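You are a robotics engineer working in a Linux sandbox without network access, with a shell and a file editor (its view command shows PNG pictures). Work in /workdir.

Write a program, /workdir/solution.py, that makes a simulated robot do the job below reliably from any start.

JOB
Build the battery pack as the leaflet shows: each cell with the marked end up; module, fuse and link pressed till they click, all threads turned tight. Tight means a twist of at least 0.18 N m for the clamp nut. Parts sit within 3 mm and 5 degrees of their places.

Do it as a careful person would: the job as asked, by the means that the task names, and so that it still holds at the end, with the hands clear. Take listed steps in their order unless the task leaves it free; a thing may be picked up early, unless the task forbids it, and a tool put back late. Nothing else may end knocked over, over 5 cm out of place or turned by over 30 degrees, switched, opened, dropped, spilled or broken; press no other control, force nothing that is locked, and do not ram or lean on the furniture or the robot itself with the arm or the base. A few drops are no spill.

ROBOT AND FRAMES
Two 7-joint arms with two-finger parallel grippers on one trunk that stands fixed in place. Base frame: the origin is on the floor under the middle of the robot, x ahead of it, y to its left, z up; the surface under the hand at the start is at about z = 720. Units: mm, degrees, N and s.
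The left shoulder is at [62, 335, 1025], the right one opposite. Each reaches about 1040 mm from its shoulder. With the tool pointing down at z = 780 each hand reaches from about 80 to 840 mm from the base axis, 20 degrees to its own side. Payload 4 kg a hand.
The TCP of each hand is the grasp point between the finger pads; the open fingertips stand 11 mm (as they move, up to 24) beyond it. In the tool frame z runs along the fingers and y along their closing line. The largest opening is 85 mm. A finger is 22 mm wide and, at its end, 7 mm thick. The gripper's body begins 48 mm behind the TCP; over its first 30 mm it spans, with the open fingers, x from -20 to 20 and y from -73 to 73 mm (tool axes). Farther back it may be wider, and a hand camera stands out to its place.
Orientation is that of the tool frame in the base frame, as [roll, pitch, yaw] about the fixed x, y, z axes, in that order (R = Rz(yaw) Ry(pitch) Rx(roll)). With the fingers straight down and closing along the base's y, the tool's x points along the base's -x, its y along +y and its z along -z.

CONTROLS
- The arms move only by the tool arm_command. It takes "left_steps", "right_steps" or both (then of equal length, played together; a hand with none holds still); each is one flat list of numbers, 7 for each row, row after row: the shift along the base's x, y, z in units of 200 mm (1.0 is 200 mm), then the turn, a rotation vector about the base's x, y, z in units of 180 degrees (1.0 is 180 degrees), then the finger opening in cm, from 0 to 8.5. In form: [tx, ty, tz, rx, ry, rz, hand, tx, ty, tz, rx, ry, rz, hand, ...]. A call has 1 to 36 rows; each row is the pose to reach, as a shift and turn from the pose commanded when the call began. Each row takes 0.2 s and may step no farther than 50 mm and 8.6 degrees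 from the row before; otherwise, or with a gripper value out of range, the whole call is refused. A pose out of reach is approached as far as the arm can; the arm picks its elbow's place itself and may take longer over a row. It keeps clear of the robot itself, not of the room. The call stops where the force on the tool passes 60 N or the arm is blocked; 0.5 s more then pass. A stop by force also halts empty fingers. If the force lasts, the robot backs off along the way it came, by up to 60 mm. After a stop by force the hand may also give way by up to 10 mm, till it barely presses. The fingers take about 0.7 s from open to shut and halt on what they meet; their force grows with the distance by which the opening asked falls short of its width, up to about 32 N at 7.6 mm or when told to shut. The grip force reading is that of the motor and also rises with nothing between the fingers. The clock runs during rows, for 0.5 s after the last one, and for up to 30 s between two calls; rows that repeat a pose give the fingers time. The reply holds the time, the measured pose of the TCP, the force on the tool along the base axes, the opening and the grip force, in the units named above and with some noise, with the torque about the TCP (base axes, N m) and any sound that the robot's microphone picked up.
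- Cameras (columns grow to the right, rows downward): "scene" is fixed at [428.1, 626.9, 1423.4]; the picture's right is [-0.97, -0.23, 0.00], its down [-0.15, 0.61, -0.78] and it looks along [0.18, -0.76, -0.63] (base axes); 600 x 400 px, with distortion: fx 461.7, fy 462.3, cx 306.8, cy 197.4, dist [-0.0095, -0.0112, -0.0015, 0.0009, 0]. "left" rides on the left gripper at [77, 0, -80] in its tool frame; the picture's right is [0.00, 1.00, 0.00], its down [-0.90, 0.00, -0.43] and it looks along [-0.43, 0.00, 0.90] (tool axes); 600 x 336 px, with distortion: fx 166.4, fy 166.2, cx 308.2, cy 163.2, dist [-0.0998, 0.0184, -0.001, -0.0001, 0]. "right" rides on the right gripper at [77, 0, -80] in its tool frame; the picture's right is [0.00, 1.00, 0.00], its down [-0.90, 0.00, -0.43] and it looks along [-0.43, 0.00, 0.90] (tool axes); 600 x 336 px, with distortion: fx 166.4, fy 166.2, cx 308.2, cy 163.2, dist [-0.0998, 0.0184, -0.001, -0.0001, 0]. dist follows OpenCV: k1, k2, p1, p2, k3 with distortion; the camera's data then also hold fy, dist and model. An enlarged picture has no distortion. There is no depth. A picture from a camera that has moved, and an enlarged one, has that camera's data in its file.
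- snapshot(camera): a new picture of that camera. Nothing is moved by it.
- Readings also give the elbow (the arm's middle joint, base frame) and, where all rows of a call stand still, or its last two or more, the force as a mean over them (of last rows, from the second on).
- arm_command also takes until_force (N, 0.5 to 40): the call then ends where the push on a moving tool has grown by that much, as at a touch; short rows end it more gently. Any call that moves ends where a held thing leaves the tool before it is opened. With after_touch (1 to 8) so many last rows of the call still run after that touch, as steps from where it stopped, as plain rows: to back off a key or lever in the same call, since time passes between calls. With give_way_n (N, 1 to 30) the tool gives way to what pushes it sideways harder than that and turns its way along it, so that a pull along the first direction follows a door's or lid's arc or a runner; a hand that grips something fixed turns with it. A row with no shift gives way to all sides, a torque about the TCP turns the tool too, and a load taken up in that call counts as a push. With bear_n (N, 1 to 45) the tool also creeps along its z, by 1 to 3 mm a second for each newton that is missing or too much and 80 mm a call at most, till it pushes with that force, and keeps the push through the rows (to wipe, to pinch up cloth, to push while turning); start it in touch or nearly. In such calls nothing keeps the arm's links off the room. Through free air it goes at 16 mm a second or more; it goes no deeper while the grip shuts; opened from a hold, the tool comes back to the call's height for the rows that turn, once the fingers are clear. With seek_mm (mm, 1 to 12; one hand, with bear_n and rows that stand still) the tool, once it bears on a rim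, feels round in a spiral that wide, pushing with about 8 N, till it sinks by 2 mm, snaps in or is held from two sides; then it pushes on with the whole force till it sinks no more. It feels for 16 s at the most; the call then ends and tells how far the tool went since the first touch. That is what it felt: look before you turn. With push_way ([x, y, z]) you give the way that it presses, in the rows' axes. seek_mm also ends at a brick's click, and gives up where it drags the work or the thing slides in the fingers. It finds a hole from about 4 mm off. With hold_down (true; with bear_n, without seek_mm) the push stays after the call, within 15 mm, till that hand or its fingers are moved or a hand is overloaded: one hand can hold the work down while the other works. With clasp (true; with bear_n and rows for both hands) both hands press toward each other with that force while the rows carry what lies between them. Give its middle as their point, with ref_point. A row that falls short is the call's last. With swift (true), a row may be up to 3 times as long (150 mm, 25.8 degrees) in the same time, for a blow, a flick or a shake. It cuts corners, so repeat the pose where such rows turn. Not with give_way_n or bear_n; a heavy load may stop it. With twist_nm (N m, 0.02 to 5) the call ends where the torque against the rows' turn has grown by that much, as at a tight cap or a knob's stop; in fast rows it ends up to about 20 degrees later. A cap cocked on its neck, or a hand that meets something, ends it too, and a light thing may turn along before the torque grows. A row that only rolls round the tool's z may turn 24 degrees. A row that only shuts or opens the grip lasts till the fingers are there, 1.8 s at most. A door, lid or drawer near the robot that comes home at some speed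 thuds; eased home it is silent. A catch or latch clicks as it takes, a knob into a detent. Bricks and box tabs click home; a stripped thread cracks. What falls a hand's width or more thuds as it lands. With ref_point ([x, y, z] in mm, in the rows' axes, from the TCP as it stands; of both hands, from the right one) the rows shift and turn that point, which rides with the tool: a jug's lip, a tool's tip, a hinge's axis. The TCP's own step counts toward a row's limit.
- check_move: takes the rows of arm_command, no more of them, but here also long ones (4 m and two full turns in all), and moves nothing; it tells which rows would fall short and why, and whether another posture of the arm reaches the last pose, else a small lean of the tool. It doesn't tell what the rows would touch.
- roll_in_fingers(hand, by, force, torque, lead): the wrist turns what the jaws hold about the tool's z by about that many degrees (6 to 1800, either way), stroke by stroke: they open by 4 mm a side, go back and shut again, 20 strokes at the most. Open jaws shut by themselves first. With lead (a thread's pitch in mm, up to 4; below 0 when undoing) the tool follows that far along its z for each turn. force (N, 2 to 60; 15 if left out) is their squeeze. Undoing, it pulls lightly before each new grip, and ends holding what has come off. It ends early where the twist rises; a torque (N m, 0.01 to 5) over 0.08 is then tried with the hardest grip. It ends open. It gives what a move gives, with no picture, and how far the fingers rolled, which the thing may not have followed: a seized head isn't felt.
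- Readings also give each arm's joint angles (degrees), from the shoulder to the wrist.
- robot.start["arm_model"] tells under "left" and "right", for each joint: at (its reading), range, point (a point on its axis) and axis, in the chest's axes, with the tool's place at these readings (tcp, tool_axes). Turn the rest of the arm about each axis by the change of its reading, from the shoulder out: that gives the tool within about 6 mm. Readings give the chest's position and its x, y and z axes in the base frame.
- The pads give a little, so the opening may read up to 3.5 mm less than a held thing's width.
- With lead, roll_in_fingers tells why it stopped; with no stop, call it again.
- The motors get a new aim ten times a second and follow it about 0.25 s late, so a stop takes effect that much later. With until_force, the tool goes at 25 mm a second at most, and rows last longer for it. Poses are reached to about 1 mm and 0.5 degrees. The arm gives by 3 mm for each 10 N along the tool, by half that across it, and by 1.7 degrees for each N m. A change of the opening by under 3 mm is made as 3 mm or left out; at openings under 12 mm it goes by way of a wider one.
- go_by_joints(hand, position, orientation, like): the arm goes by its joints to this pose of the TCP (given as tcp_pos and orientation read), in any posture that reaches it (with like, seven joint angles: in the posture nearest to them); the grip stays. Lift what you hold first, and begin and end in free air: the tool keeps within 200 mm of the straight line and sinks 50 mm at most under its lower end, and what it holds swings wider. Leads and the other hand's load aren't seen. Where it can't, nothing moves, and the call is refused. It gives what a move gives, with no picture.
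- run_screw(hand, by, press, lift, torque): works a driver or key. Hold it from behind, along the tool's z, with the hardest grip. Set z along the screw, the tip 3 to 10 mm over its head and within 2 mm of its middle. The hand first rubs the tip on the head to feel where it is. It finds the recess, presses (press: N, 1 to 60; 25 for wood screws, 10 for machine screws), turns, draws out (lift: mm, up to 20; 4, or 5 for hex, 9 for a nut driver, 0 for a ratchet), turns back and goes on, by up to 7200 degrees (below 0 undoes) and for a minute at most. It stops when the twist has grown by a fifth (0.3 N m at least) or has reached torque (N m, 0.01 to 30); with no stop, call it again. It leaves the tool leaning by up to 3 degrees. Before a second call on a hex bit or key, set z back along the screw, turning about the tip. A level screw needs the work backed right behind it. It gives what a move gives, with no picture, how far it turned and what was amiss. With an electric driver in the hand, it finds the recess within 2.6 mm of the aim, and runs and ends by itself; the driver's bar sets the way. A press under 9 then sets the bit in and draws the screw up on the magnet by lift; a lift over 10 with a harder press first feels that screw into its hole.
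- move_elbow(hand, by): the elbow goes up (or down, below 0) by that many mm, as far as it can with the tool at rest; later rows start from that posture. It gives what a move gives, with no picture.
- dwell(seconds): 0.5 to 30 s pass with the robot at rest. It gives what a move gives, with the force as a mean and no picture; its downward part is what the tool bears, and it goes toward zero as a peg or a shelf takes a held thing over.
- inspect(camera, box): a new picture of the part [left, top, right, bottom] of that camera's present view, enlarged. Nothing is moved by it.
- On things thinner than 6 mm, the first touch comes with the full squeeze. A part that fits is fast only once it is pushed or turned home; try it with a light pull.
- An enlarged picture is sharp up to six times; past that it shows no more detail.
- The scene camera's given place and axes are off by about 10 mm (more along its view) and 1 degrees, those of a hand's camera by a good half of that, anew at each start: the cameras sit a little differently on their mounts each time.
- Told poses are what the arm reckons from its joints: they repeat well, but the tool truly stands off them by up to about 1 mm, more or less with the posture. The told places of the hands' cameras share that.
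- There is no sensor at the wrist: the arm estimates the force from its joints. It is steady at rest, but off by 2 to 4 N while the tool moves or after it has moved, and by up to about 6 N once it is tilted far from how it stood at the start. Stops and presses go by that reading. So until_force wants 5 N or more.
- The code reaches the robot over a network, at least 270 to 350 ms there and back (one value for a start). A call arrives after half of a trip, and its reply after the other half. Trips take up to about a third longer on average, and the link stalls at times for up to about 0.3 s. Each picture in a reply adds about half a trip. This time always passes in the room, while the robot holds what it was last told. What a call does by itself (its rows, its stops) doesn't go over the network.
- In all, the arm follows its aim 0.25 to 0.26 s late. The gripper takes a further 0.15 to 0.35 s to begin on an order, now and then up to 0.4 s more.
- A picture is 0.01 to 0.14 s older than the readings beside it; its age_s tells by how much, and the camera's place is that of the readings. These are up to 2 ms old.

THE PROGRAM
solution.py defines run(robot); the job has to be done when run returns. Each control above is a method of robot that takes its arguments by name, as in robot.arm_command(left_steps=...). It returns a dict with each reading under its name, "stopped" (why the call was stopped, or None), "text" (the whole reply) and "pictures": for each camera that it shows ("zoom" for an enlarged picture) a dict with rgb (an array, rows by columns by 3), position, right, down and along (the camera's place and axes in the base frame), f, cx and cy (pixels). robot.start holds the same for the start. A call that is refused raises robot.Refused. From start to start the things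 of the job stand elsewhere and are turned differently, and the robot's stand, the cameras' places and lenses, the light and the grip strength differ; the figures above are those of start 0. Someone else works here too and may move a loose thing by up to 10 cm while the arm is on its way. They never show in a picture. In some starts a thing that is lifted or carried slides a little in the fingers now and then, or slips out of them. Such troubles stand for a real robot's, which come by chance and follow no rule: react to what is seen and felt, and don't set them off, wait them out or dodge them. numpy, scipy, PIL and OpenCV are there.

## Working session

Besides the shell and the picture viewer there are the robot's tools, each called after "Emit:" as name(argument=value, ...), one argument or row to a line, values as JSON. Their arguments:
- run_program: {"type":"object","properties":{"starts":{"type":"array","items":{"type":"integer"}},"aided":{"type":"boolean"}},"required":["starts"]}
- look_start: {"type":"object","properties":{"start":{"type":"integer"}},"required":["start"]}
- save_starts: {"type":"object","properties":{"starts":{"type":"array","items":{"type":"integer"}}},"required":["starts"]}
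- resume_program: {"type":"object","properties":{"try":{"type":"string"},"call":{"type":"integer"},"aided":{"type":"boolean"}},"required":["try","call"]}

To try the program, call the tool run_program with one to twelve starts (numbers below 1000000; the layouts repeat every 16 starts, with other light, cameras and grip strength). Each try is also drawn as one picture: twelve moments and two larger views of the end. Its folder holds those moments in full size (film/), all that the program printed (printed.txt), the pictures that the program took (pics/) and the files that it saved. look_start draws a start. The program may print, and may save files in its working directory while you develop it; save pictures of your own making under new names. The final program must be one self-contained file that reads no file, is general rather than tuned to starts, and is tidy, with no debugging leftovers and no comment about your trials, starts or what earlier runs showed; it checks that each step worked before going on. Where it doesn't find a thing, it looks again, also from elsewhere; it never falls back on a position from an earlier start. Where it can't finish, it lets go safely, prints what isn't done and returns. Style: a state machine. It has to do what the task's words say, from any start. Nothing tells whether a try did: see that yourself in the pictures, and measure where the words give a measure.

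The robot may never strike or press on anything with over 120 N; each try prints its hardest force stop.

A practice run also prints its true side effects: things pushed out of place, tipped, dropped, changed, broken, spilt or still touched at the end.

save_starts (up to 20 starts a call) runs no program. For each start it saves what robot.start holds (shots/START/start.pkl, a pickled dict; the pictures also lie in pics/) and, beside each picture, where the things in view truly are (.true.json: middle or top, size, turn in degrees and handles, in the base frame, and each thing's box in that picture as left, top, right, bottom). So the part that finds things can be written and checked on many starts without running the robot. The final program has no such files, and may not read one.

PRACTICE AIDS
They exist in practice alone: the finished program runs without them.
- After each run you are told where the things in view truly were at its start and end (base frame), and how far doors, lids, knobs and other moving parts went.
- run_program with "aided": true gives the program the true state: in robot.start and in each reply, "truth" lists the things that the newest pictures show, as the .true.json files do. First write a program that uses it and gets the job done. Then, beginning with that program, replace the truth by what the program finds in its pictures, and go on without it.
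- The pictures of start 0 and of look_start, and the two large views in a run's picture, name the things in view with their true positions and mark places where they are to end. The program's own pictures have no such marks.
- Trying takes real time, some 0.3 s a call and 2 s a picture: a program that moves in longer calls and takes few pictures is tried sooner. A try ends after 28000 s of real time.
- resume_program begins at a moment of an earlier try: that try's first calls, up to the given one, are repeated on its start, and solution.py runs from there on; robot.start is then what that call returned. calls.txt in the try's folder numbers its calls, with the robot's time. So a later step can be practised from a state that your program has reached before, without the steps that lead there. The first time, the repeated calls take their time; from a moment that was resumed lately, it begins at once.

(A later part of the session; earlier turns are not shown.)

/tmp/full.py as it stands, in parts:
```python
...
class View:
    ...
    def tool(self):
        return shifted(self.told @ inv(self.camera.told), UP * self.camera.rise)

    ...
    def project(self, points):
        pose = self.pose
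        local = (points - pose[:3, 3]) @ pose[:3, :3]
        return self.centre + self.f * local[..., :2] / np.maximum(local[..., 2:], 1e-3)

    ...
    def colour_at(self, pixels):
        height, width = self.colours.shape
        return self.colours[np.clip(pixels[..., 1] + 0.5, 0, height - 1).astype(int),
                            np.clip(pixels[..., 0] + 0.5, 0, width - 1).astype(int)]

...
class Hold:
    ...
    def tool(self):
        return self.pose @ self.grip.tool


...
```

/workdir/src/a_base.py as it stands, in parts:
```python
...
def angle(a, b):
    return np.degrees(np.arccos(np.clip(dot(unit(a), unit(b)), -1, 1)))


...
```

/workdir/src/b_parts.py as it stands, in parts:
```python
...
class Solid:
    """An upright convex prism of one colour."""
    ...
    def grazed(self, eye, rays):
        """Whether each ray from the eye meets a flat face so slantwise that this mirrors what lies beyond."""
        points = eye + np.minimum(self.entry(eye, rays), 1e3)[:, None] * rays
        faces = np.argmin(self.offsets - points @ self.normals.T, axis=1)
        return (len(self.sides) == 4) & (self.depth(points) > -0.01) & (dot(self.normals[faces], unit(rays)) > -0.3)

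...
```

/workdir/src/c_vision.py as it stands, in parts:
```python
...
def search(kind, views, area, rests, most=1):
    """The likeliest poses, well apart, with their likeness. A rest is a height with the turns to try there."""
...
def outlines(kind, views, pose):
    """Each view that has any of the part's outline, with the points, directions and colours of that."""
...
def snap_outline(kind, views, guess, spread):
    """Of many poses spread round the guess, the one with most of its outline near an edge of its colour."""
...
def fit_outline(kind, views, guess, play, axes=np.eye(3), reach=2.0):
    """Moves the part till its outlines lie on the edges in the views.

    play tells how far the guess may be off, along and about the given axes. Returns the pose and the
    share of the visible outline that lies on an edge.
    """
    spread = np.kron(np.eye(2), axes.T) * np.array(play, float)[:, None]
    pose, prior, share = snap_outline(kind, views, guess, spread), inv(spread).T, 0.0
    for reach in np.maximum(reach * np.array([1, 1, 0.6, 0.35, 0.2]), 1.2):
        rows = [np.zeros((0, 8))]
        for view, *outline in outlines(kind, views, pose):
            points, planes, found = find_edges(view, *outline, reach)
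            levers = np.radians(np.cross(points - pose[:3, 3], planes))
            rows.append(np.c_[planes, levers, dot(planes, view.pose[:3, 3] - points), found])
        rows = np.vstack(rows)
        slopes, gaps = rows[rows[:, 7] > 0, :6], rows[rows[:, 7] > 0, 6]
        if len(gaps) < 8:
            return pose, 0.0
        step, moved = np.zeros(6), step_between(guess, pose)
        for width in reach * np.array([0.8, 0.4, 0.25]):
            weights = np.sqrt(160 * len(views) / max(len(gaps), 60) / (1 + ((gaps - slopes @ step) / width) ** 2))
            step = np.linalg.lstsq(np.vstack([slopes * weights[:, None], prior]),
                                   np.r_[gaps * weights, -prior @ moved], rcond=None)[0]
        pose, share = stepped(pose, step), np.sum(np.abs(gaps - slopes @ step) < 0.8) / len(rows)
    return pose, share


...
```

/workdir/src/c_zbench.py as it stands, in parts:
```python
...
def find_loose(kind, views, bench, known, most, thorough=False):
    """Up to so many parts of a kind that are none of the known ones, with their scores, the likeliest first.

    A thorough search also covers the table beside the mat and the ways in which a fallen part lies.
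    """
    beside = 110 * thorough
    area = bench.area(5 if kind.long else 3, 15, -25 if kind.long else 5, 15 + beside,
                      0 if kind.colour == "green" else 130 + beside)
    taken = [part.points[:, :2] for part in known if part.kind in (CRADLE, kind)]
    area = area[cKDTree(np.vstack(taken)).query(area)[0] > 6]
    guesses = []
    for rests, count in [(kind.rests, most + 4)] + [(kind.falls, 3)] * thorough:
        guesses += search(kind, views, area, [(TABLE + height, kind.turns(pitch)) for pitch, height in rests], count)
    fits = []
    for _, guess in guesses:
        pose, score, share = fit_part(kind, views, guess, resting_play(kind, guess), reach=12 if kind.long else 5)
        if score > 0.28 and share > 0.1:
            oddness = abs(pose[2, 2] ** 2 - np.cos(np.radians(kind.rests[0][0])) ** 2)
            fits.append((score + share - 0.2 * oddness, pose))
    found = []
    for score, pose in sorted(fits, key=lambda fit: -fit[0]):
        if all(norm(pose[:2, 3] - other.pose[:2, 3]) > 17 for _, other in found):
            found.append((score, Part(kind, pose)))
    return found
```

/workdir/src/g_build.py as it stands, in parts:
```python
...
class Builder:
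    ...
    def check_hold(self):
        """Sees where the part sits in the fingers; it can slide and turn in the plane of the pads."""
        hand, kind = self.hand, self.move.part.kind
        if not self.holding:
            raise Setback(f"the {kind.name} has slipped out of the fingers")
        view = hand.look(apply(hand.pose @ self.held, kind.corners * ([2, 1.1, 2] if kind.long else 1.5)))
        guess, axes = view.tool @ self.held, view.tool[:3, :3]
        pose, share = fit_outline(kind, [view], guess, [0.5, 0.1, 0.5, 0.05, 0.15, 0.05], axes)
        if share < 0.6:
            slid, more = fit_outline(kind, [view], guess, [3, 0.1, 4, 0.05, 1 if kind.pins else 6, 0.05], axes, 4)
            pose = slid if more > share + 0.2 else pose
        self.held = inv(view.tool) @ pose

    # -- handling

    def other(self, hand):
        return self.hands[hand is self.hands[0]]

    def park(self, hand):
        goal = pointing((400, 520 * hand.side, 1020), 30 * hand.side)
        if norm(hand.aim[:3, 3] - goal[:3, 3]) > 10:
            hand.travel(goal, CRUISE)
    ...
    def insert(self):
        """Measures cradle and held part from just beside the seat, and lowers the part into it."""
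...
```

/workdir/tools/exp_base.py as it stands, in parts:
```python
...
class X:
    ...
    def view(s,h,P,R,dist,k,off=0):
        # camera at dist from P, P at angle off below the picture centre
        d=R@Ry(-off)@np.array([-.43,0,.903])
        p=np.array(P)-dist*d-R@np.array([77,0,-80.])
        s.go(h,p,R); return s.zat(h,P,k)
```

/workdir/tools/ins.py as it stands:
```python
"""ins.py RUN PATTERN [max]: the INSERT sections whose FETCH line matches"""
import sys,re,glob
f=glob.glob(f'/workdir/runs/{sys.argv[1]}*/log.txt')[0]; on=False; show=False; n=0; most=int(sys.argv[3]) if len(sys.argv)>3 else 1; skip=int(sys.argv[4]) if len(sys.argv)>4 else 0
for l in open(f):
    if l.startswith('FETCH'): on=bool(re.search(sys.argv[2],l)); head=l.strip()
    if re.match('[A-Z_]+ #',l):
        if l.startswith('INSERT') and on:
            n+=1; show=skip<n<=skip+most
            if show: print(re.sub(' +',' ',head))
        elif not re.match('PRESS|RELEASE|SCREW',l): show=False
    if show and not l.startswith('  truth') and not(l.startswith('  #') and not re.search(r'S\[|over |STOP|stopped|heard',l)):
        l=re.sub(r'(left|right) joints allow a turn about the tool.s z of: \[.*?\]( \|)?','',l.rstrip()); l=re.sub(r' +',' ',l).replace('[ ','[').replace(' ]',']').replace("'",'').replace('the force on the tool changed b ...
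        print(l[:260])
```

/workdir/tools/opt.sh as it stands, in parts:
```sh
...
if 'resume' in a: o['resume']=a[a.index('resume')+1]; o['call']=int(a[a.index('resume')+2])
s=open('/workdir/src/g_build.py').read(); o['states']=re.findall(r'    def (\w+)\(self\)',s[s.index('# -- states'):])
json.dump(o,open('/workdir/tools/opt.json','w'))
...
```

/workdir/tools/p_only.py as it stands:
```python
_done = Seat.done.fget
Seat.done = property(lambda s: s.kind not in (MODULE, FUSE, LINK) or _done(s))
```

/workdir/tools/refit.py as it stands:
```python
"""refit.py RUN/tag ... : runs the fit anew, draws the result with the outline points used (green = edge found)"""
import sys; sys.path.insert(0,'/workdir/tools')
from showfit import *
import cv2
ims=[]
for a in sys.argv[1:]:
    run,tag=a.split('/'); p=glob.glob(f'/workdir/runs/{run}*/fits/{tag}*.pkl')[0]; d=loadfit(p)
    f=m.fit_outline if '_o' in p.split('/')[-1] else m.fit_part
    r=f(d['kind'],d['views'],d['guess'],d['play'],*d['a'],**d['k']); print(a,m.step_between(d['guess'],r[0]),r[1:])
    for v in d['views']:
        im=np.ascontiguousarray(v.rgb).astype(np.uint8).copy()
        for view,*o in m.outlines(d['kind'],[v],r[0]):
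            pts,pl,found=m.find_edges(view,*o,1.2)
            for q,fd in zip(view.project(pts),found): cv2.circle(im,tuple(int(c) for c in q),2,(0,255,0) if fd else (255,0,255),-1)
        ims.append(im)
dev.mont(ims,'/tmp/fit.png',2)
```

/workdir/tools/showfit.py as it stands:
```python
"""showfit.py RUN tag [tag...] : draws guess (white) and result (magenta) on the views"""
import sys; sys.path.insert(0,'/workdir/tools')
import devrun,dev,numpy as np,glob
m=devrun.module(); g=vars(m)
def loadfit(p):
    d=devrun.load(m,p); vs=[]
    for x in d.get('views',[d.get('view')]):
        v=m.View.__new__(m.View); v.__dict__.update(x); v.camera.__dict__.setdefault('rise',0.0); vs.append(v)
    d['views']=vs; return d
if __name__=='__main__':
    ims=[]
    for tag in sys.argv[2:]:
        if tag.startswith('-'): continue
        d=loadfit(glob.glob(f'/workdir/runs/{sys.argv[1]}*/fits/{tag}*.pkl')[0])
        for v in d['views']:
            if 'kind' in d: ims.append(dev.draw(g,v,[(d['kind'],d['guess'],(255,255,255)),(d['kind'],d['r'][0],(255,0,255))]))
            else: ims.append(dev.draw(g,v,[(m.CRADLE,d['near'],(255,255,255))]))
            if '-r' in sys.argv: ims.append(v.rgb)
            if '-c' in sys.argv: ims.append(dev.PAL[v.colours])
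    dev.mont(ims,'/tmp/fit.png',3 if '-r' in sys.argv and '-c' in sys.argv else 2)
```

```bash
cd /workdir
grep -h 'Setback in insert: the cell' runs/038_*/log.txt | cut -c25- | sort | uniq -c; python3 tools/ins.py 038_start405 'cell 1' 3 | cut -c1-150| grep -v '^INSERT\|label\|^ tq'; python3 tools/ins.py 038_start415 'cell [56]' 5 | cut -c1-150| grep -v '^INSERT\|label\|^ tq'
```

```text
      1  the cell 1 (plus up) stopped 10.8 mm over its seat
      1  the cell 1 (plus up) stopped 11.6 mm over its seat
      1  the cell 1 (plus up) stopped 12.1 mm over its seat
      1  the cell 1 (plus up) stopped 13.6 mm over its seat
      1  the cell 1 (plus up) stopped 4.1 mm over its seat
      1  the cell 1 (plus up) stopped 7.7 mm over its seat
      1  the cell 5 (plus up) stopped 2.8 mm over its seat
      1  the cell 5 (plus up) stopped 2.9 mm over its seat
      1  the cell 6 (minus up) has slid too far in the fingers
      3  the cell 6 (minus up) met something over its seat
      1  the cell 6 (minus up) stopped 10.2 mm over its seat
      1  the cell 7 (plus up) does not find its way in
FETCH #89 t112 cell>cell 1 (plus up) [553.63 112.89 752.32] r-30/-90:0.0 r-30/-106:0.2
 fit 100_o1 check_hold cell step [-0.01 0.03 0.27 -0. -0.02 -0.] [0.62] err [-0.07 1.1 2.24] tilt 0.2/0
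 #104 r {uf8} w18.1 F[-1 -1 1] e[0. 0.1 -0.4] S[-0. 0.2 26.1]0.1deg
 #105 r {uf8} w18.1 F[-1 -1 3] e[0. 0. 6.1] S[0. 0.1 4.1]0.1deg STOP19: TOUCH
 #106 r {bear_n: 9} w18.1 F[-4 -2 10] e[0.1 0. 0.] S[0.1 0.1 4.1]0.1deg
 #107 r w18.1 F[-1 0 2] e[0.1 0. 0.] S[0.2 0.1 4.1]0.1deg
 #108 r {uf9} w18.1 F[-4 -2 9] e[0.1 0. 5.1] S[0.2 0.1 4.1]0.1deg
PRINT Setback in insert: the cell 1 (plus up) stopped 4.1 mm over its seat
FETCH #89 t112 cell>cell 1 (plus up) [553.63 112.89 752.32] r-30/-90:0.0 r-30/-106:0.2
 fit 115_o2 check_hold cell step [-0.11 0.02 0.2 -0. -0.05 -0.] [0.59] err [0.32 2.04 4.18] tilt 0.1/0
 fit 115_o3 check_hold cell step [-4.38 0.01 1.76 0. -4.94 0.] [0.97] err [-0.51 -0.74 0.68] tilt 4.8/0
 #119 r {uf8} w18.1 F[-1 -1 0] e[-0.1 0.1 -0.6] S[-0.1 0.1 25.9]0.1deg
 #120 r {uf8} w18.1 F[-2 -1 1] e[0.5 -0.1 25.9] S[0.5 -0.1 23.9]0.1deg STOP8: TOUCH
 #121 r {bear_n: 9} w18.1 F[-2 -1 8] e[0.9 0.1 0.] S[1.1 0.3 24.]0.4deg
 #122 r {bear_n: 9, seek_mm: 4} w18.1 F[-1 -1 0] e[-1.3 -3.4 -6.7] S[-1.7 -3.9 12.3]0.9deg the right tool went since the first touch: [-2.1, -3.5, -11
 #123 r w18.1 F[-1 -1 1] e[0. 0. 0.] S[-0.7 -1.1 12.3]0.9deg
 #124 r {uf9} w18.1 F[-1 -1 1] e[0. 0. 13.1] S[-0.7 -1.1 12.1]0.9deg STOP6: TOUCH
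PRINT Setback in insert: the cell 1 (plus up) stopped 12.1 mm over its seat
FETCH #89 t112 cell>cell 1 (plus up) [553.63 112.89 752.32] r-30/-90:0.0 r-30/-106:0.2
 fit 131_o4 check_hold cell step [-0.04 0. 0.13 0. 0. -0.] [0.97] err [-0.2 -0.88 1.41] tilt 0.2/4
 #135 r {uf8} w18.1 F[-1 -2 1] e[0.4 0.2 -0.7] S[0.3 0.2 25.8]0.1deg
 #136 r {uf8} w18.1 F[-1 -1 2] e[0.2 0.1 27.2] S[0.3 0.2 25.2]0.3deg STOP8: TOUCH
 #137 r {bear_n: 9} w18.1 F[-2 -2 8] e[0.4 0.1 0.] S[0.7 0.4 25.3]0.7deg
 #138 r {bear_n: 9, seek_mm: 4} w18.1 F[-1 0 1] e[-2.5 -1.9 -8.5] S[-2.8 -2.4 11.7]0.8deg the right tool went since the first touch: [-3.0, -2.1, -13.
 #139 r w18.1 F[-1 0 0] e[0. 0. 0.] S[-0.7 -0.8 11.7]0.7deg
 #140 r {uf9} w18.1 F[0 0 0] e[0.3 0.7 8.7] S[-0.4 -0.1 7.6]0.7deg STOP9: TOUCH
PRINT Setback in insert: the cell 1 (plus up) stopped 7.7 mm over its seat
FETCH #131 t219 cell>cell 5 (plus up) [537.64 271.75 752.22] l-30/75:0.0 l-30/179:0.1
 fit 142_o3 check_hold cell step [-0.31 -0.01 -0.21 0.01 0.04 0.] [0.67] err [-0.48 -0.92 0.09] tilt 0.1/0
 #146 l {uf8} w18.0 F[0 -2 -1] e[-0. 0.2 -0.6] S[-0.1 0.1 25.9]0.1deg
 #147 l {uf8} w18.0 F[-2 0 5] e[0.4 0.3 4.9] S[0.4 0.2 2.9]0.1deg
 #148 l {bear_n: 9} w18.0 F[-4 1 9] e[0.5 0.3 4.9] S[0.5 0.2 2.9]0.1deg
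 #149 l w18.0 F[-1 0 3] e[0.1 0. 0.] S[0.6 0.2 2.9]0.1deg
 #150 l {uf9} w18.0 F[-3 0 6] e[0.1 0. 3.9] S[0.6 0.2 2.9]0.1deg
PRINT Setback in insert: the cell 5 (plus up) stopped 2.9 mm over its seat
FETCH #131 t219 cell>cell 5 (plus up) [537.64 271.75 752.22] l-30/75:0.0 l-30/179:0.1
 fit 157_o4 check_hold cell step [0.04 0. 0.35 -0. -0.03 -0.] [0.68] err [-0.99 -0.73 1.8] tilt 0.2/0
 #161 l {uf8} w18.0 F[0 -2 -1] e[0.4 -0.1 -0.9] S[0.4 0.1 25.6]0.2deg
 #162 l {uf8} w18.0 F[0 0 5] e[0.3 0.2 4.9] S[0.4 0.4 2.9]0.2deg
 #163 l {bear_n: 9} w18.0 F[-2 1 9] e[0.4 0.2 4.9] S[0.6 0.3 2.9]0.2deg
 #164 l w18.0 F[0 -1 2] e[0.1 0.1 0.] S[0.6 0.4 2.9]0.1deg
 #165 l {uf9} w18.0 F[-2 1 7] e[0.2 0.1 3.8] S[0.6 0.4 2.8]0.1deg
PRINT Setback in insert: the cell 5 (plus up) stopped 2.8 mm over its seat
FETCH #131 t219 cell>cell 5 (plus up) [537.64 271.75 752.22] l-30/75:0.0 l-30/179:0.1
 fit 172_o5 check_hold cell step [-0.13 0.01 0.2 -0. -0.02 -0.] [0.67] err [-0.23 -0.81 2.04] tilt 0.2/0
 #176 l {uf8} w18.0 F[0 -1 -1] e[-0. -0.2 -0.7] S[-0. -0.1 25.8]0.2deg
 #177 l {uf8} w18.0 F[-3 0 6] e[0.7 -0.1 4.3] S[0.7 -0.1 2.3]0.1deg
 #178 l {bear_n: 9} w18.0 F[-4 0 8] e[0.8 -0. 4.3] S[0.8 0. 2.3]0.1deg
 #179 l w18.0 F[-1 -1 3] e[0. 0. 0.] S[0.8 0.1 2.3]0.1deg
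RELEASE #179 t306
FETCH #241 t423 cell>cell 6 (minus up) [659.1 294.69 758.17] l+0/-179:0.0 r-30/-90:1.9
 fit 268_o13 check_hold cell step [0.24 0. 0.26 0. -0.03 0.] [0.46] err [-0.59 0.04 0.89] tilt 179.7/180
 fit 268_o14 check_hold cell step [-3.29 0.06 -2.42 0. -8.26 0.] [0.92] err [-0.61 -4.35 1.46] tilt 171.7/180
 #272 r {uf8} w18.5 F[-2 -1 1] e[2. -0.9 37.7] STOP4: TOUCH
PRINT Setback in insert: the cell 6 (minus up) met something over its seat
FETCH #241 t423 cell>cell 6 (minus up) [659.1 294.69 758.17] l+0/-179:0.0 r-30/-90:1.9
 fit 279_o15 check_hold cell step [-0.99 0.04 -0.71 0. -0.06 0.] [0.9] err [-0.31 -7.03 0.84] tilt 179.1/169
 #283 r {uf8} w18.5 F[-2 -3 0] e[0.3 0.1 37.8] STOP3: TOUCH
PRINT Setback in insert: the cell 6 (minus up) met something over its seat
```

```bash
cd /workdir; python3 tools/refit.py 038_start405/100_o1 038_start405/115_o2 038_start405/115_o3 038_start415/268_o13 038_start415/268_o14 038_start415/157_o4
```

```text
038_start405/100_o1 [ 0.06  0.11 -0.24 -0.02  0.   -0.  ] (np.float64(0.6171875),)
038_start405/115_o2 [ 0.02 -0.   -0.23 -0.05  0.01 -0.  ] (np.float64(0.5909090909090909),)
038_start405/115_o3 [-0.81 -2.79 -3.73 -4.74  1.39 -0.  ] (np.float64(0.9698795180722891),)
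038_start415/268_o13 [ 0.01  0.33 -0.11 -0.03  0.   -0.  ] (np.float64(0.46153846153846156),)
038_start415/268_o14 [-0.01 -4.06  0.46 -8.26  0.13 -0.04] (np.float64(0.9197530864197531),)
038_start415/157_o4 [ 0.21 -0.   -0.29 -0.    0.03  0.  ] (np.float64(0.6793893129770993),)
```

View /tmp/fit.png

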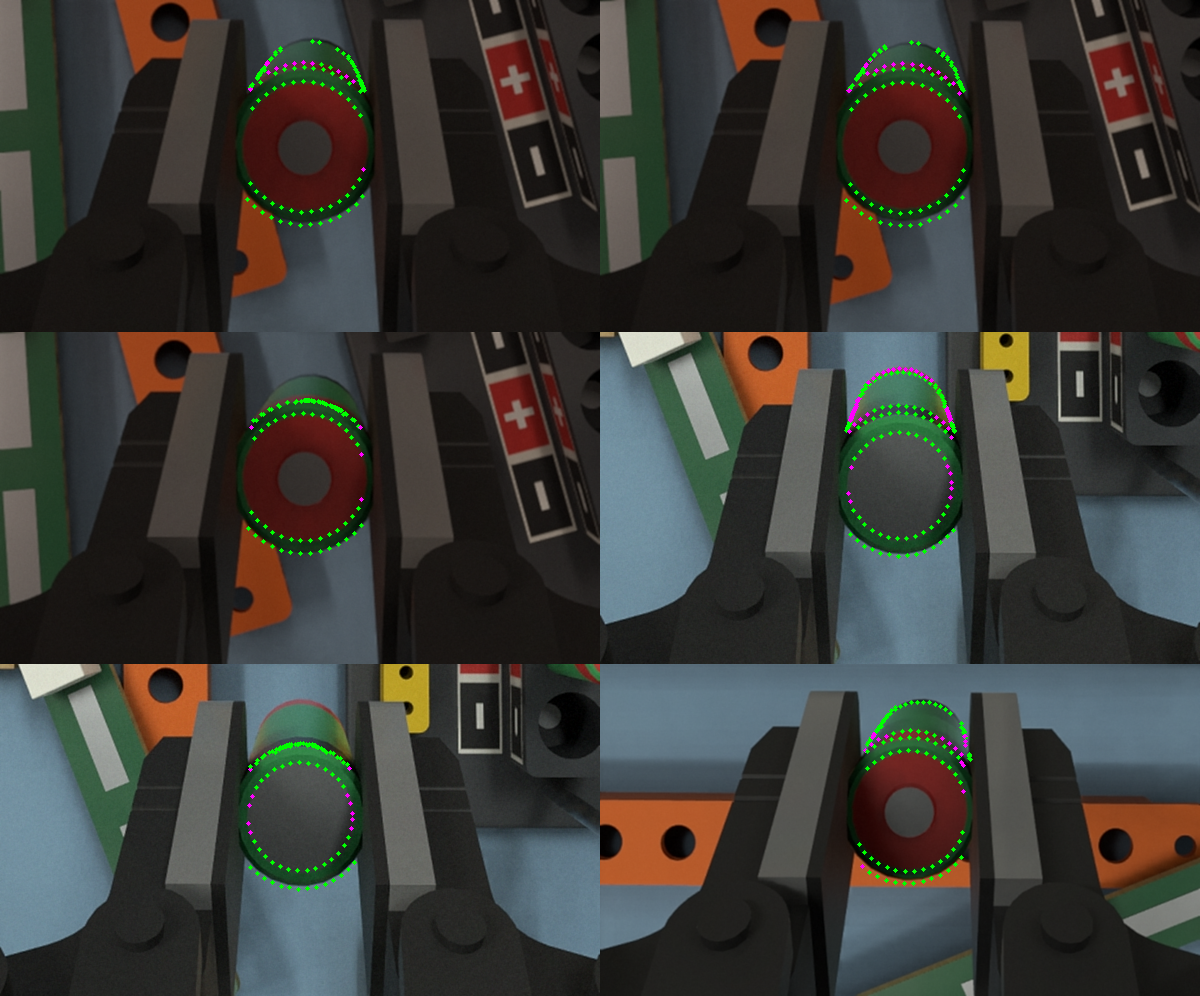

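```bash
cd /workdir; cat > /tmp/sl.py <<'E'
import re,glob,numpy as np
for f in sorted(glob.glob('/workdir/runs/0[234][0789]_*/log.txt')):
    if not re.search('027|038|039|040',f): continue
    fresh=False; n=0; out=[]
    for l in open(f):
        if l.startswith('FETCH'): fresh=True; head=l.split()[-2:]
        if 'check_hold' in l and fresh:
            fresh=False; n+=1
            g=re.search(r'fit (\S+) check_hold (.*?) step \[(.*?)\] \[(.*?)\] err \[(.*?)\] tilt (\S+)/(\d+)',l)
            if not g: continue
            e=np.array(g.group(5).split(),float); st=np.array(g.group(3).split(),float); dt=float(g.group(6))-float(g.group(7))
            if np.linalg.norm(e)>2.6 or abs(dt)>2.2 or np.linalg.norm(st[:3])>2.2: out.append('%s %s %s st%s sh%s e%s dt%.0f'%(g.group(1),g.group(2)[:6],head[0].split('/')[0],np.round(st[[0,2]],1),g.group(4),np.round(e,1),dt))
        if 'slipped' in l and 'PRINT' in l: out.append('SLIPPED '+l.split('the ')[1][:10])
    if out: print(f.split('/')[3],n,' | '.join(out))
E
python3 /tmp/sl.py
```

```text
027_start320 19 113_o3 cell l-30 st[-1.5 -1. ] sh0.57 e[ 3.2 -1.2  0.9] dt-1 | 134_o5 cell l-30 st[-1.3 -0.9] sh0.62 e[ 2.8 -1.9  1. ] dt-1 | 219_o13 cell l-15 st[-1.8 -1.3] sh0.34 e[ 2.9  2.1 -2.9] dt0 | 257_o17 cell l-15 st[-2.  -1.5] sh0.33 e[ 3.4  1.  -1.6] dt0 | 302_o21 clamp r+30 st[-0.3 -0.5] sh0.84 e[ 0.2 -3.8  0.2] dt0 | 330_o23 contac r-30 st[-1.2 -0.5] sh0.82 e[ 0.5 -1.   0.2] dt-3 | 416_o28 nut l+0 st[-1.5 -1.2] sh0.72 e[ 3.  -2.5  0.7] dt0 | 792_o39 link l-55 st[-1.8 -1.6] sh0.78 e[ 0.2  0.6 -0.6] dt0
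027_start321 17 113_o3 cell l-15 st[1.4 1.1] sh0.65 e[-1.8 -1.8 -0.8] dt-1 | 154_o7 cell l-30 st[-0.1 -0. ] sh0.64 e[-2.  -2.  -0.5] dt-1 | 194_o11 cell l-30 st[1.4 1.2] sh0.54 e[-2.6 -1.  -1.6] dt-1
027_start322 18 112_o3 cell l-15 st[-0.1  0.2] sh0.57 e[1.8 1.1 1.9] dt0 | 133_o5 cell l-30 st[-1.4 -1. ] sh0.66 e[1.6 1.9 0.9] dt-1 | 937_o36 link r-55 st[1.6 1.5] sh0.61 e[-1.   1.5 -0.9] dt-1
027_start324 19 114_o3 cell l-30 st[-1.9 -1.5] sh0.48 e[ 1.5 -2.2  0.5] dt-1 | 156_o7 cell l-30 st[-0.7 -0.4] sh0.49 e[ 0.3 -2.9 -0.2] dt0 | 254_o17 cell l-15 st[-1.2 -0.8] sh0.37 e[ 2.3 -0.7 -1. ] dt0 | 431_o29 nut l+0 st[-0.4 -0.3] sh0.56 e[ 1.4 -2.6  0.3] dt0 | 618_o37 link l-55 st[0. 0.] sh0. e[-1.6  0.5 -3.8] dt0
027_start325 17 379_o13 cell l-15 st[-0.  0.] sh0.2 e[-2.8  2.  -0.3] dt-0 | 417_o17 cell l+0 st[0.2 0.3] sh0.21 e[-2.   1.9 -0.2] dt-0 | 466_o21 contac l+15 st[0.4 0.2] sh0.63 e[-1.4  3.7  0.5] dt-2 | 590_o29 nut l+0 st[0.7 0.6] sh0.37 e[-1.1  4.5 -0.9] dt1
027_start327 18 113_o3 cell l-30 st[-1.5 -1.1] sh0.29 e[ 1.6 -2.9  0.4] dt-1 | 155_o7 cell l-30 st[-0.6 -0.3] sh0.2 e[-0.2 -3.6  0.4] dt-1 | 197_o11 cell l-30 st[-1.5 -1.1] sh0.21 e[-0.4 -3.5  0.7] dt-0 | 330_o16 cell l-15 st[-0.3 -0.1] sh0.23 e[ 2.4 -2.5  0.4] dt0 | 367_o20 cell l-15 st[-0.9 -0.6] sh0.25 e[ 2.9 -1.4 -0.8] dt0 | 526_o31 nut l+0 st[0.6 0.4] sh0.37 e[-1.1 -2.4 -0.2] dt0 | 689_o38 link l-55 st[0. 0.] sh0. e[ 0.4 -0.3 -3.6] dt-1
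027_start328 18 536_o31 nut l+0 st[2.1 1.2] sh0.31 e[-3.5 -0.1 -1.5] dt0
027_start330 9 297_o21 contac l+15 st[0.4 0. ] sh0.35 e[-1.   1.9 -0.1] dt-7
027_start331 18 426_o29 nut l+0 st[1.4 0.9] sh0.7 e[-2.8 -0.4 -0.4] dt0
027_start333 11 92_o1 cell l-15 st[-1.5 -1. ] sh0.68 e[2.4 1.9 0.2] dt-1 | 112_o3 cell l-15 st[-1.1 -0.6] sh0.57 e[ 3.  -0.8  1.7] dt-1 | 133_o5 cell l-15 st[-1.8 -1.2] sh0.7 e[ 3.  -0.2  0.8] dt-1 | 154_o7 cell l-15 st[-1.5 -0.9] sh0.74 e[ 3.1 -1.   1. ] dt0 | 196_o11 cell l-30 st[-1.1 -0.8] sh0.51 e[ 1.2 -1.7  3.3] dt1 | 216_o13 cell l+15 st[-0.  0.] sh0.61 e[ 1.9 -0.5  3.2] dt0 | 255_o17 cell l+15 st[0.3 0.3] sh0.51 e[ 1.8 -0.7  3.2] dt0 | 299_o21 clamp l+45 st[0.5 0.5] sh0.14 e[ 2.3 -3.1 -2. ] dt0
038_start403 18 122_o2 cell l-15 st[-1.4 -1. ] sh0.53 e[ 0.6 -3.   0.4] dt-1 | 228_o9 cell l+0 st[-0.8 -0.3] sh0.53 e[-0.6 -3.2  0.8] dt-0 | 268_o13 cell l-15 st[-1.2 -0.8] sh0.52 e[ 1.5 -2.5  0. ] dt-0 | 446_o24 nut l+0 st[-0.7 -0.5] sh0.75 e[ 0.3 -2.8 -0.5] dt0 | 666_o30 guard  r+15 st[ 0.4 -0. ] sh0.8 e[ 2.3  0.5 -4. ] dt-12
038_start404 17 143_o4 cell l-30 st[-1.5 -1. ] sh0.63 e[ 2.8 -2.3  0.2] dt0 | 164_o5 cell l-30 st[-1.2 -0.9] sh0.6 e[ 2.5 -2.4  1. ] dt-1 | 185_o6 cell l+30 st[ 0.  -0.1] sh0.56 e[ 2.9 -0.  -0.5] dt-0 | 225_o10 cell l-15 st[-0.7 -0.3] sh0.48 e[ 2.9 -1.7 -0.1] dt-0 | 263_o15 cell l+15 st[-0.1  0.1] sh0.58 e[-0.7 -1.9  1.8] dt-0 | 465_o27 nut l+0 st[-0.5 -0.3] sh0.75 e[ 1.5 -2.6  0.5] dt0
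038_start405 15 536_o25 contac l+15 st[-0.2 -0.4] sh0.63 e[ 1.   2.5 -1.1] dt-2 | 574_o28 contac r-15 st[-0.2  0.2] sh0.8 e[1.4 0.4 2.5] dt-2 | 684_o33 nut l+0 st[-0.   0.1] sh0.78 e[ 2.3  1.9 -0. ] dt0
038_start406 16 142_o5 cell l-15 st[0.8 0.7] sh0.51 e[-2.5  1.  -0.7] dt0 | 162_o7 cell l-15 st[1.5 1.2] sh0.5 e[-2.6  1.4 -1.2] dt-1 | 221_o11 cell l-15 st[1. 1.] sh0.58 e[-1.2 -2.6  1.5] dt-0 | 505_o21 contac l-15 st[1.7 1.8] sh0.89 e[-1.5  0.6  1.5] dt-1 | 647_o29 nut l+0 st[0.1 0.1] sh0.75 e[-2.8  0.6 -0.1] dt0
038_start407 16 336_o23 contac l-30 st[0.4 0.2] sh0.8 e[ 0.5  2.3 -0.7] dt-4
038_start409 16 123_o3 cell l-15 st[-0.2  0.1] sh0.5 e[ 1.5 -2.8  0.8] dt-1 | 144_o5 cell l-15 st[-1.1 -0.7] sh0.51 e[ 1.1 -2.9  1. ] dt0 | 227_o13 cell l+15 st[-0.7 -0.3] sh0.59 e[-0.  -3.3  3.1] dt1 | 266_o18 cell l+15 st[0.3 0.3] sh0.59 e[-0.9 -3.7  3.3] dt-0 | 449_o29 nut l+0 st[-1.  -0.8] sh0.85 e[-0.4 -3.4  0.2] dt0
038_start412 13 100_o1 cell r-30 st[-0.   0.1] sh0.68 e[0.4 2.2 1.5] dt-1 | 122_o2 cell l-30 st[-2.5 -1.9] sh0.53 e[3.4 3.8 1.2] dt0 | 143_o4 cell l-30 st[0.2 0.4] sh0.61 e[3.2 2.3 1.2] dt0 | 164_o5 cell l-30 st[0.4 0.5] sh0.55 e[2.6 3.  0.5] dt-1 | 199_o8 cell l+30 st[-0.8 -0. ] sh0.53 e[-0.2  3.8 -0.4] dt-0 | 219_o10 cell l-45 st[-0.2 -0.1] sh0.71 e[ 2.8 -0.5  0.5] dt1 | 239_o11 cell l+0 st[-1.1 -0.7] sh0.49 e[-0.3 -0.3  3.6] dt-0 | 345_o23 contac r-15 st[-0.2  0.1] sh0.92 e[2.  1.7 0.6] dt-1 | 455_o28 nut l+0 st[-0.3 -0.1] sh0.8 e[ 3.5  2.3 -0.1] dt-1
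038_start413 10 102_o1 cell l-15 st[1.5 1.3] sh0.43 e[-3.4 -0.2 -0.8] dt-1 | 122_o3 cell l-15 st[1.3 1.3] sh0.48 e[-2.   2.7 -0.5] dt-1 | 165_o7 cell l-15 st[1.5 1.3] sh0.58 e[-1.1  2.8 -0.8] dt0
038_start414 20 264_o8 cell l-15 st[0.2 0.2] sh0.64 e[ 1.2 -2.5 -0.8] dt-1 | 306_o10 cell l-15 st[0.8 0.6] sh0.64 e[ 0.8 -2.7  0. ] dt-1 | 348_o12 cell l-15 st[-1.6 -1. ] sh0.62 e[-0.2 -3.2  0.4] dt1 | 369_o13 cell l-15 st[-1.5 -1. ] sh0.57 e[ 2.  -2.  -0.3] dt0 | 407_o17 cell l-15 st[-1.1 -0.6] sh0.64 e[ 2.2 -1.8 -0.1] dt-0 | 453_o20 clamp l-30 st[-0.4  0. ] sh0.68 e[-0.8 -4.9  0.5] dt-1 | 484_o22 contac l-30 st[-1.1 -1.2] sh0.94 e[ 2.2 -1.9 -0. ] dt-1 | 646_o27 nut l+0 st[-0.7 -0.4] sh0.8 e[ 0.7 -3.   0.3] dt-1 | 1010_o41 link l-55 st[-1.9 -1.7] sh0.78 e[ 1.9 -0.1 -1.2] dt-1
038_start415 17 212_o7 cell l+30 st[1.1 0.4] sh0.42 e[-1.2 -3.5  0.9] dt-0 | 251_o10 cell l+0 st[1.3 0.9] sh0.48 e[ 0.6 -2.6 -0.3] dt0 | 525_o24 cell l+15 st[-0.2 -0.2] sh0.6 e[-2.  -2.5 -0.2] dt1 | 577_o28 contac l+15 st[0. 0.] sh0.74 e[-4.5 -0.5 -0.4] dt-1 | 617_o31 contac l+30 st[1.2 0.8] sh0.44 e[ 3.  -0.2  1.7] dt-6
039_start419 5 393_o9 clamp r-15 st[-0.1  0.2] sh0.78 e[ -16.1 -218.7  112.6] dt1
039_start420 7 472_o13 fuse r-20 st[1. 1.] sh0.51 e[-0.  -0.4 -1.4] dt-22
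039_start423 4 184_o3 fuse r+45 st[0.3 0.2] sh0. e[-3.9 -0.7  0.6] dt-3 | 345_o9 fuse r-55 st[0.3 0.4] sh0.7 e[ 6.  -1.1 -0.6] dt-22
039_start425 3 106_o1 guard  r+15 st[1.  0.7] sh0.96 e[-0.9  0.9  1.4] dt-3
```

```bash
cd /workdir; python3 - <<'E'
p='src/b_parts.py'; s=open(p).read()
s=s.replace('''meets a flat face so slantwise''','''meets the solid so slantwise''').replace("return (len(self.sides) == 4) & (self.depth","return (self.depth")
open(p,'w').write(s)
p='src/c_vision.py'; s=open(p).read()
s=s.replace('''    pose, prior, share = snap_outline(kind, views, guess, spread), inv(spread).T, 0.0
''','''    pose, prior, share = snap_outline(kind, views, guess, spread), inv(spread).T, 0.0
    expected = sum(np.sum(view.colour_at(view.project(points)) != HIDDEN) for view, points, *_ in outlines(kind, views, guess))
''')
s=s.replace("np.sum(np.abs(gaps - slopes @ step) < 0.8) / len(rows)","np.sum(np.abs(gaps - slopes @ step) < 0.8) / max(len(rows), expected)")
open(p,'w').write(s)
E
cat > /tmp/reg2.py <<'E'
import sys,glob,collections; sys.path.insert(0,'/workdir/tools')
from showfit import *
from multiprocessing import Pool
def one(p):
    d=loadfit(p)
    if not d['truth'] or d['who']!='check_hold' or d['play'][0]>1: return
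    k,v,g=d['kind'],d['views'],d['guess']; ax=d['a'][0]
    p1,s1=m.fit_outline(k,v,g,d['play'],ax); p2,s2=m.fit_outline(k,v,g,[3,0.1,4,0.05,1 if k.pins else 6,0.05],ax,4)
    t=d['truth']['tilt']; t1,t2=m.angle(p1[:3,2],m.UP),m.angle(p2[:3,2],m.UP); use=s1<0.6 and s2>s1+0.2
    msg=None
    if use or abs(t1-t)>3.5: msg='%s %s %.2f>%.2f %.2f %s tilts %.1f %.1f true %d shift %.1f'%(p.split('runs/')[1].replace('start','').replace('fits/','')[:-4],k.name[:7],d['r'][1],s1,s2,'USE' if use else '   ',t1,t2,t,np.linalg.norm(p2[:3,3]-p1[:3,3]))
    return k.name,d['r'][1],s1,msg
R=[r for r in Pool(4).map(one,sorted(glob.glob('/workdir/runs/0[34][890]_*/fits/*_o[0-9]*.pkl'))) if r]
for r in R:
    if r[3]: print(r[3])
for k in set(r[0] for r in R): print(k,np.mean([r[1:3] for r in R if r[0]==k],0),np.percentile([r[2] for r in R if r[0]==k],[5,25]))
E
tools/py /tmp/reg2.py
```

```text
038_403/666_o30 guard m 0.80>0.80 0.93     tilts 0.0 4.7 true 12 shift 4.7
038_403/677_o31 guard m 0.81>0.81 0.93     tilts 2.1 6.5 true 14 shift 4.5
038_405/131_o4 cell 0.97>0.97 0.57     tilts 0.2 3.7 true 4 shift 3.0
038_405/146_o5 cell 0.87>0.43 0.95 USE tilts 4.8 4.7 true 2 shift 1.8
038_405/720_o35 nut 0.72>0.72 0.85     tilts 0.8 2.1 true 9 shift 0.9
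038_405/727_o36 nut 0.00>0.00 0.78 USE tilts 0.5 5.8 true 10 shift 7.2
038_405/741_o39 nut 0.81>0.81 0.91     tilts 5.5 7.8 true 10 shift 0.7
038_406/766_o34 fuse 0.98>0.98 0.98     tilts 3.4 3.9 true 10 shift 0.6
038_407/205_o9 cell 0.48>0.49 0.94 USE tilts 179.9 177.5 true 180 shift 0.6
038_407/242_o14 cell 0.50>0.55 0.96 USE tilts 179.8 175.0 true 179 shift 2.8
038_407/336_o23 contact 0.80>0.80 0.81     tilts 0.3 5.5 true 4 shift 0.7
038_407/751_o42 fuse 1.00>1.00 1.00     tilts 0.1 0.2 true 10 shift 0.4
038_407/762_o43 fuse 1.00>1.00 1.00     tilts 1.7 1.7 true 9 shift 0.1
038_412/178_o7 cell 0.93>0.38 0.95 USE tilts 0.3 1.1 true 1 shift 0.6
038_412/276_o16 cell 0.38>0.50 0.97 USE tilts 90.1 94.3 true 91 shift 3.5
038_412/292_o19 cell 0.30>0.29 0.69 USE tilts 179.7 176.2 true 176 shift 2.5
038_412/469_o29 nut 0.82>0.82 0.90     tilts 0.3 1.8 true 4 shift 0.6
038_412/491_o30 nut 0.81>0.81 0.87     tilts 0.5 2.6 true 9 shift 0.4
038_412/498_o31 nut 0.00>0.00 0.76 USE tilts 0.2 5.4 true 10 shift 8.3
038_412/512_o34 nut 0.71>0.74 0.86     tilts 5.2 7.2 true 9 shift 1.0
038_414/100_o1 cell 0.54>0.56 0.98 USE tilts 0.2 4.8 true 1 shift 2.5
038_414/116_o3 cell 0.97>0.97 0.98     tilts 0.2 0.2 true 5 shift 0.3
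038_414/132_o4 cell 0.97>0.97 0.97     tilts 0.1 0.1 true 4 shift 0.2
038_414/147_o5 cell 0.95>0.95 0.95     tilts 4.6 4.5 true 0 shift 0.4
038_415/279_o15 cell 0.90>0.88 0.46     tilts 179.1 178.4 true 169 shift 1.6
038_415/290_o16 cell 0.88>0.88 0.93     tilts 179.8 179.1 true 168 shift 1.2
038_415/300_o17 cell 0.85>0.85 0.42     tilts 171.1 170.5 true 175 shift 3.3
038_415/407_o20 cell 0.78>0.36 0.90 USE tilts 179.7 178.4 true 178 shift 1.5
038_415/617_o31 contact 0.44>0.44 0.92 USE tilts 0.3 5.3 true 6 shift 1.7
039_420/318_o7 fuse 0.42>0.45 0.78 USE tilts 89.9 90.6 true 90 shift 3.3
039_420/472_o13 fuse 0.51>0.73 0.87     tilts 89.8 89.9 true 112 shift 6.8
039_423/184_o3 fuse 0.00>0.00 0.94 USE tilts 0.2 0.3 true 3 shift 3.4
039_423/345_o9 fuse 0.70>0.97 0.97     tilts 0.3 0.2 true 22 shift 1.8
039_425/177_o3 fuse 0.61>0.57 0.77 USE tilts 0.2 0.1 true 1 shift 6.8
040_420/142_o3 guard m 0.66>0.66 0.71     tilts 0.3 1.8 true 5 shift 3.1
contact strip [0.77 0.76] [0.38 0.74]
fuse [0.76 0.87] [0.5  0.79]
link [0.86 0.88] [0.72 0.86]
cell [0.61 0.64] [0.42 0.56]
clamp [0.75 0.76] [0.55 0.71]
guard module [0.87 0.87] [0.67 0.72]
nut [0.76 0.78] [0.44 0.75]
```

```bash
cd /workdir; python3 - <<'E'
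p='src/c_vision.py'; s=open(p).read()
s=s.replace('''    expected = sum(np.sum(view.colour_at(view.project(points)) != HIDDEN) for view, points, *_ in outlines(kind, views, guess))
''','')
s=s.replace("/ max(len(rows), expected)","/ len(rows)")
open(p,'w').write(s)
p='src/g_build.py'; s=open(p).read()
a=s.index("        guess, axes = view.tool @ self.held"); b=s.index("    # -- handling")
s=s[:a]+'''        fits = []
        for slide, turn, reach in ((0.5, 0.15, 2), (3.5, 0.5, 4), (3.5, 6, 4)):
            if all(share < 0.45 for _, share in fits):
                play = [slide, 0.1, slide, 0.05, turn, 0.05]
                fits.append(fit_outline(kind, [view], view.tool @ self.held, play, view.tool[:3, :3], reach))
        self.held = inv(view.tool) @ next((pose for pose, share in fits if share >= 0.45), fits[0][0])

'''+s[b:]
open(p,'w').write(s)
E
for r in 404 405 412; do echo == $r; python3 tools/ins.py 038_start$r 'left nut' 2 | cut -c1-190 | grep -v '^INSERT\|^ tq\|roll_in'; done
```

```text
== 404
FETCH #451 t998 nut>left nut [557.23 140.6 729.7 ] l+0/75:0.0 l+0/163:0.4
 #463 l w26.3 F[0 1 1] e[0.2 -0.1 -0.4] S[-117.4 -83.6 23.8]0.2deg
 label (8, array([1.04, -2.27, -0.41, -0.18]))
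 fit 465_o27 check_hold nut step [-0.51 0. -0.26 0. 0. -0.] [0.75] err [1.48 -2.64 0.47] tilt 0.2/0
 #467 l w26.3 F[0 -1 -2] e[-0.3 0.2 -0.] S[-0.3 0.2 24.5]0.1deg
 #468 l w26.3 F[-1 -1 -1] e[0.6 -0.2 -0.1] S[0.6 -0.2 24.4]0.1deg
 #469 l {uf8} w26.3 F[0 -1 0] e[0.2 0.1 -0.3] S[0.2 0.1 5.4]0.1deg
 #470 l {uf8} w26.0 F[0 2 4] e[0.2 0.7 3.7] S[0.2 0.7 1.7]0.1deg
 #471 l {bear_n: 9} w26.0 F[-2 3 9] e[0.2 0.7 3.7] S[0.2 0.7 1.7]0.2deg
 #472 l {bear_n: 9, seek_mm: 4} w26.0 F[-1 7 6] e[0.6 1.4 5.6] S[0.5 1.5 1.7]0.4deg the left tool went since the first touch: [0.4, 0.7, 0.1]
PRINT Setback in insert: the left nut does not find its way in
FETCH #451 t998 nut>left nut [557.23 140.6 729.7 ] l+0/75:0.0 l+0/163:0.4
 #477 l w26.0 F[0 0 0] e[-0. 0.5 -0.4] S[-117.5 -83.3 24.1]0.3deg
 label (8, array([-7.86, 0.19, -0.39, -2.8]))
 fit 479_o28 check_hold nut step [-0.18 0. -0.06 0. 0. -0.] [0.85] err [1.2 -2.51 0.99] tilt 0.4/1
 #481 l w26.0 F[-1 0 -1] e[-0.1 0.7 -0.3] S[-0.2 0.7 24.2]0.1deg
 #482 l w26.0 F[0 0 -1] e[-0.1 0.7 0.] S[-0.2 0.7 24.2]0.1deg
 #483 l {uf8} w26.0 F[0 -1 0] e[-0.3 -0.3 -0.5] S[-0.4 -0.3 5.2]0.1deg
 #484 l {uf8} w26.0 F[0 3 4] e[0.2 0.7 3.4] S[0.1 0.7 1.4]0.3deg
 #485 l {bear_n: 9} w26.0 F[-2 4 9] e[0.3 0.7 3.4] S[0.2 0.7 1.4]0.3deg
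 #486 l w26.0 F[0 2 2] e[0. 0. 0.] S[0.2 0.7 1.4]0.3deg
SCREW_ON #486 t1072
RELEASE #492 t1229
 fit 495_o29 stands_at nut step [-1.5 -1.48 -0.26 0.27 0.26 0.] [0.9] err [-1.11 0.06 1.3] tilt 0.7/0
== 405
FETCH #670 t1450 nut>left nut [547. 43.44 729.7 ] l+0/150:0.0 l+0/149:0.3
 #682 l w25.9 F[1 1 -1] e[-0.4 -0.2 -0.2] S[-119.5 -121.1 24.3]0.1deg
 label (8, array([3.25, 3.71, -0.47, -0.62]))
 fit 684_o33 check_hold nut step [-0.02 -0. 0.06 0. 0. 0.] [0.78] err [2.28 1.91 -0.03] tilt 0.3/0
 #686 l w25.9 F[0 1 0] e[-0.3 0.8 -0.1] S[-0.3 0.8 24.5]0.1deg
 #687 l w25.9 F[0 1 0] e[0.4 -0.2 0.1] S[0.4 -0.2 24.6]0.1deg
 #688 l {uf8} w25.9 F[1 1 0] e[-0.2 -0.2 -0.5] S[-0.2 -0.2 5.2]0.1deg
 #689 l {uf8} w25.9 F[0 2 0] e[0.1 -0.5 6.] S[0.1 -0.5 4.]0.1deg STOP6: TOUCH
 #690 l {bear_n: 9} w25.9 F[-1 3 9] e[0.2 -0.7 0.] S[0.3 -0.8 4.]0.4deg
 #691 l {bear_n: 9, seek_mm: 4} w25.5 F[-2 5 8] e[-2.8 -7.3 2.3] S[-2.3 -7.2 0.7]1.4deg the left tool went since the first touch: [-3.4, -6.6, -3.2]
PRINT Setback in insert: the left nut does not find its way in
FETCH #670 t1450 nut>left nut [547. 43.44 729.7 ] l+0/150:0.0 l+0/149:0.3
 #696 l w25.5 F[-1 1 0] e[0.2 -0.1 -0.6] S[-117.4 -122.3 24.]0.4deg
 label (8, array([-8.65, -10.33, -0.63, -0.31]))
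 fit 698_o34 check_hold nut step [-0.19 0. -0.16 -0. -0. -0.] [0.83] err [2.28 1.35 -0.31] tilt 0.5/1
 #700 l w25.5 F[1 1 1] e[-0.1 -0.3 -0.5] S[0. -0.3 24.2]0.3deg
 #701 l w25.5 F[0 1 1] e[0. -0.2 -0.1] S[0.1 -0.2 24.1]0.3deg
 #702 l {uf8} w25.5 F[0 0 0] e[0.1 0.5 -0.5] S[0.2 0.5 5.2]0.3deg
 #703 l {uf8} w25.5 F[0 0 0] e[0.7 0. 5.5] S[0.7 -0.1 3.5]0.4deg STOP6: TOUCH
 #704 l {bear_n: 9} w25.5 F[0 1 8] e[0.9 0. -0.1] S[1. -0.2 3.4]0.6deg
 #705 l {bear_n: 9, seek_mm: 4} w25.5 F[2 -8 7] e[-6.9 -3. 1.6] S[-6.4 -3.2 -0.2]1.3deg the left tool went since the first touch: [-7.9, -3.1, -3.7]
PRINT Setback in insert: the left nut does not find its way in
== 412
FETCH #442 t1020 nut>left nut [547. -12.78 729.7 ] l+0/150:0.0 l+0/151:0.3
 #453 l w26.3 F[0 0 -2] e[-0.2 0.6 -0.6] S[-81.5 -36.8 23.8]0.3deg
 label (8, array([2.03, 0.94, -0.4 , -0.83]))
 fit 455_o28 check_hold nut step [-0.29 0.01 -0.1 -0. 0. -0.] [0.8] err [3.47 2.27 -0.09] tilt 0.4/1
 #457 l w26.3 F[0 1 -2] e[-0.2 0.5 0.2] S[-0.2 0.5 24.7]0.1deg
 #458 l w26.3 F[0 0 -2] e[0.5 -0.5 0.] S[0.5 -0.5 24.7]0.1deg
 #459 l {uf8} w26.3 F[-1 0 -1] e[-0.1 0.2 -0.4] S[-0.1 0.2 5.3]0.2deg
 #460 l {uf8} w26.3 F[-1 1 -1] e[0.8 -0.3 5.7] S[0.8 -0.3 3.7]0.0deg STOP6: TOUCH
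 #461 l {bear_n: 9} w26.3 F[-2 2 9] e[1. -0.6 0.] S[1.1 -0.7 3.7]0.4deg
 #462 l {bear_n: 9, seek_mm: 4} w26.0 F[-4 9 7] e[2.3 1.7 2.9] S[2.6 1.6 0.9]0.6deg the left tool went since the first touch: [1.6, 2.2, -2.7]
PRINT Setback in insert: the left nut does not find its way in
FETCH #442 t1020 nut>left nut [547. -12.78 729.7 ] l+0/150:0.0 l+0/151:0.3
 #467 l w25.5 F[0 -1 -2] e[-0.7 0. 0.2] S[-81.3 -38.6 24.7]0.1deg
 label (8, array([4.42, 1.74, -0.42, 0.31]))
 fit 469_o29 check_hold nut step [-0.44 -0.01 -0.35 0. -0. -0.] [0.82] err [2.75 2.46 -0.47] tilt 0.3/4
 #471 l w25.5 F[-1 1 -2] e[-0.2 0.1 0.1] S[-0.2 0.1 24.7]0.1deg
 #472 l w25.5 F[-1 1 -2] e[-0.2 0.1 -0.2] S[-0.2 0.1 24.5]0.1deg
 #473 l {uf8} w25.5 F[0 0 -1] e[-0.2 0.4 -0.2] S[-0.2 0.4 5.5]0.2deg
 #474 l {uf8} w25.5 F[-2 1 6] e[0.4 -0.1 5.3] S[0.4 -0.2 3.3]0.1deg
 #475 l {bear_n: 9} w25.5 F[-2 1 9] e[1.1 -0.4 5.] S[1.1 -0.5 3.]0.3deg
 #476 l {bear_n: 9, seek_mm: 4} w25.5 F[6 1 6] e[-7.3 -3.9 2.6] S[-6.8 -3.6 -0.3]1.7deg the left tool went since the first touch: [-8.7, -3.7, -3.3]
PRINT Setback in insert: the left nut does not find its way in
```

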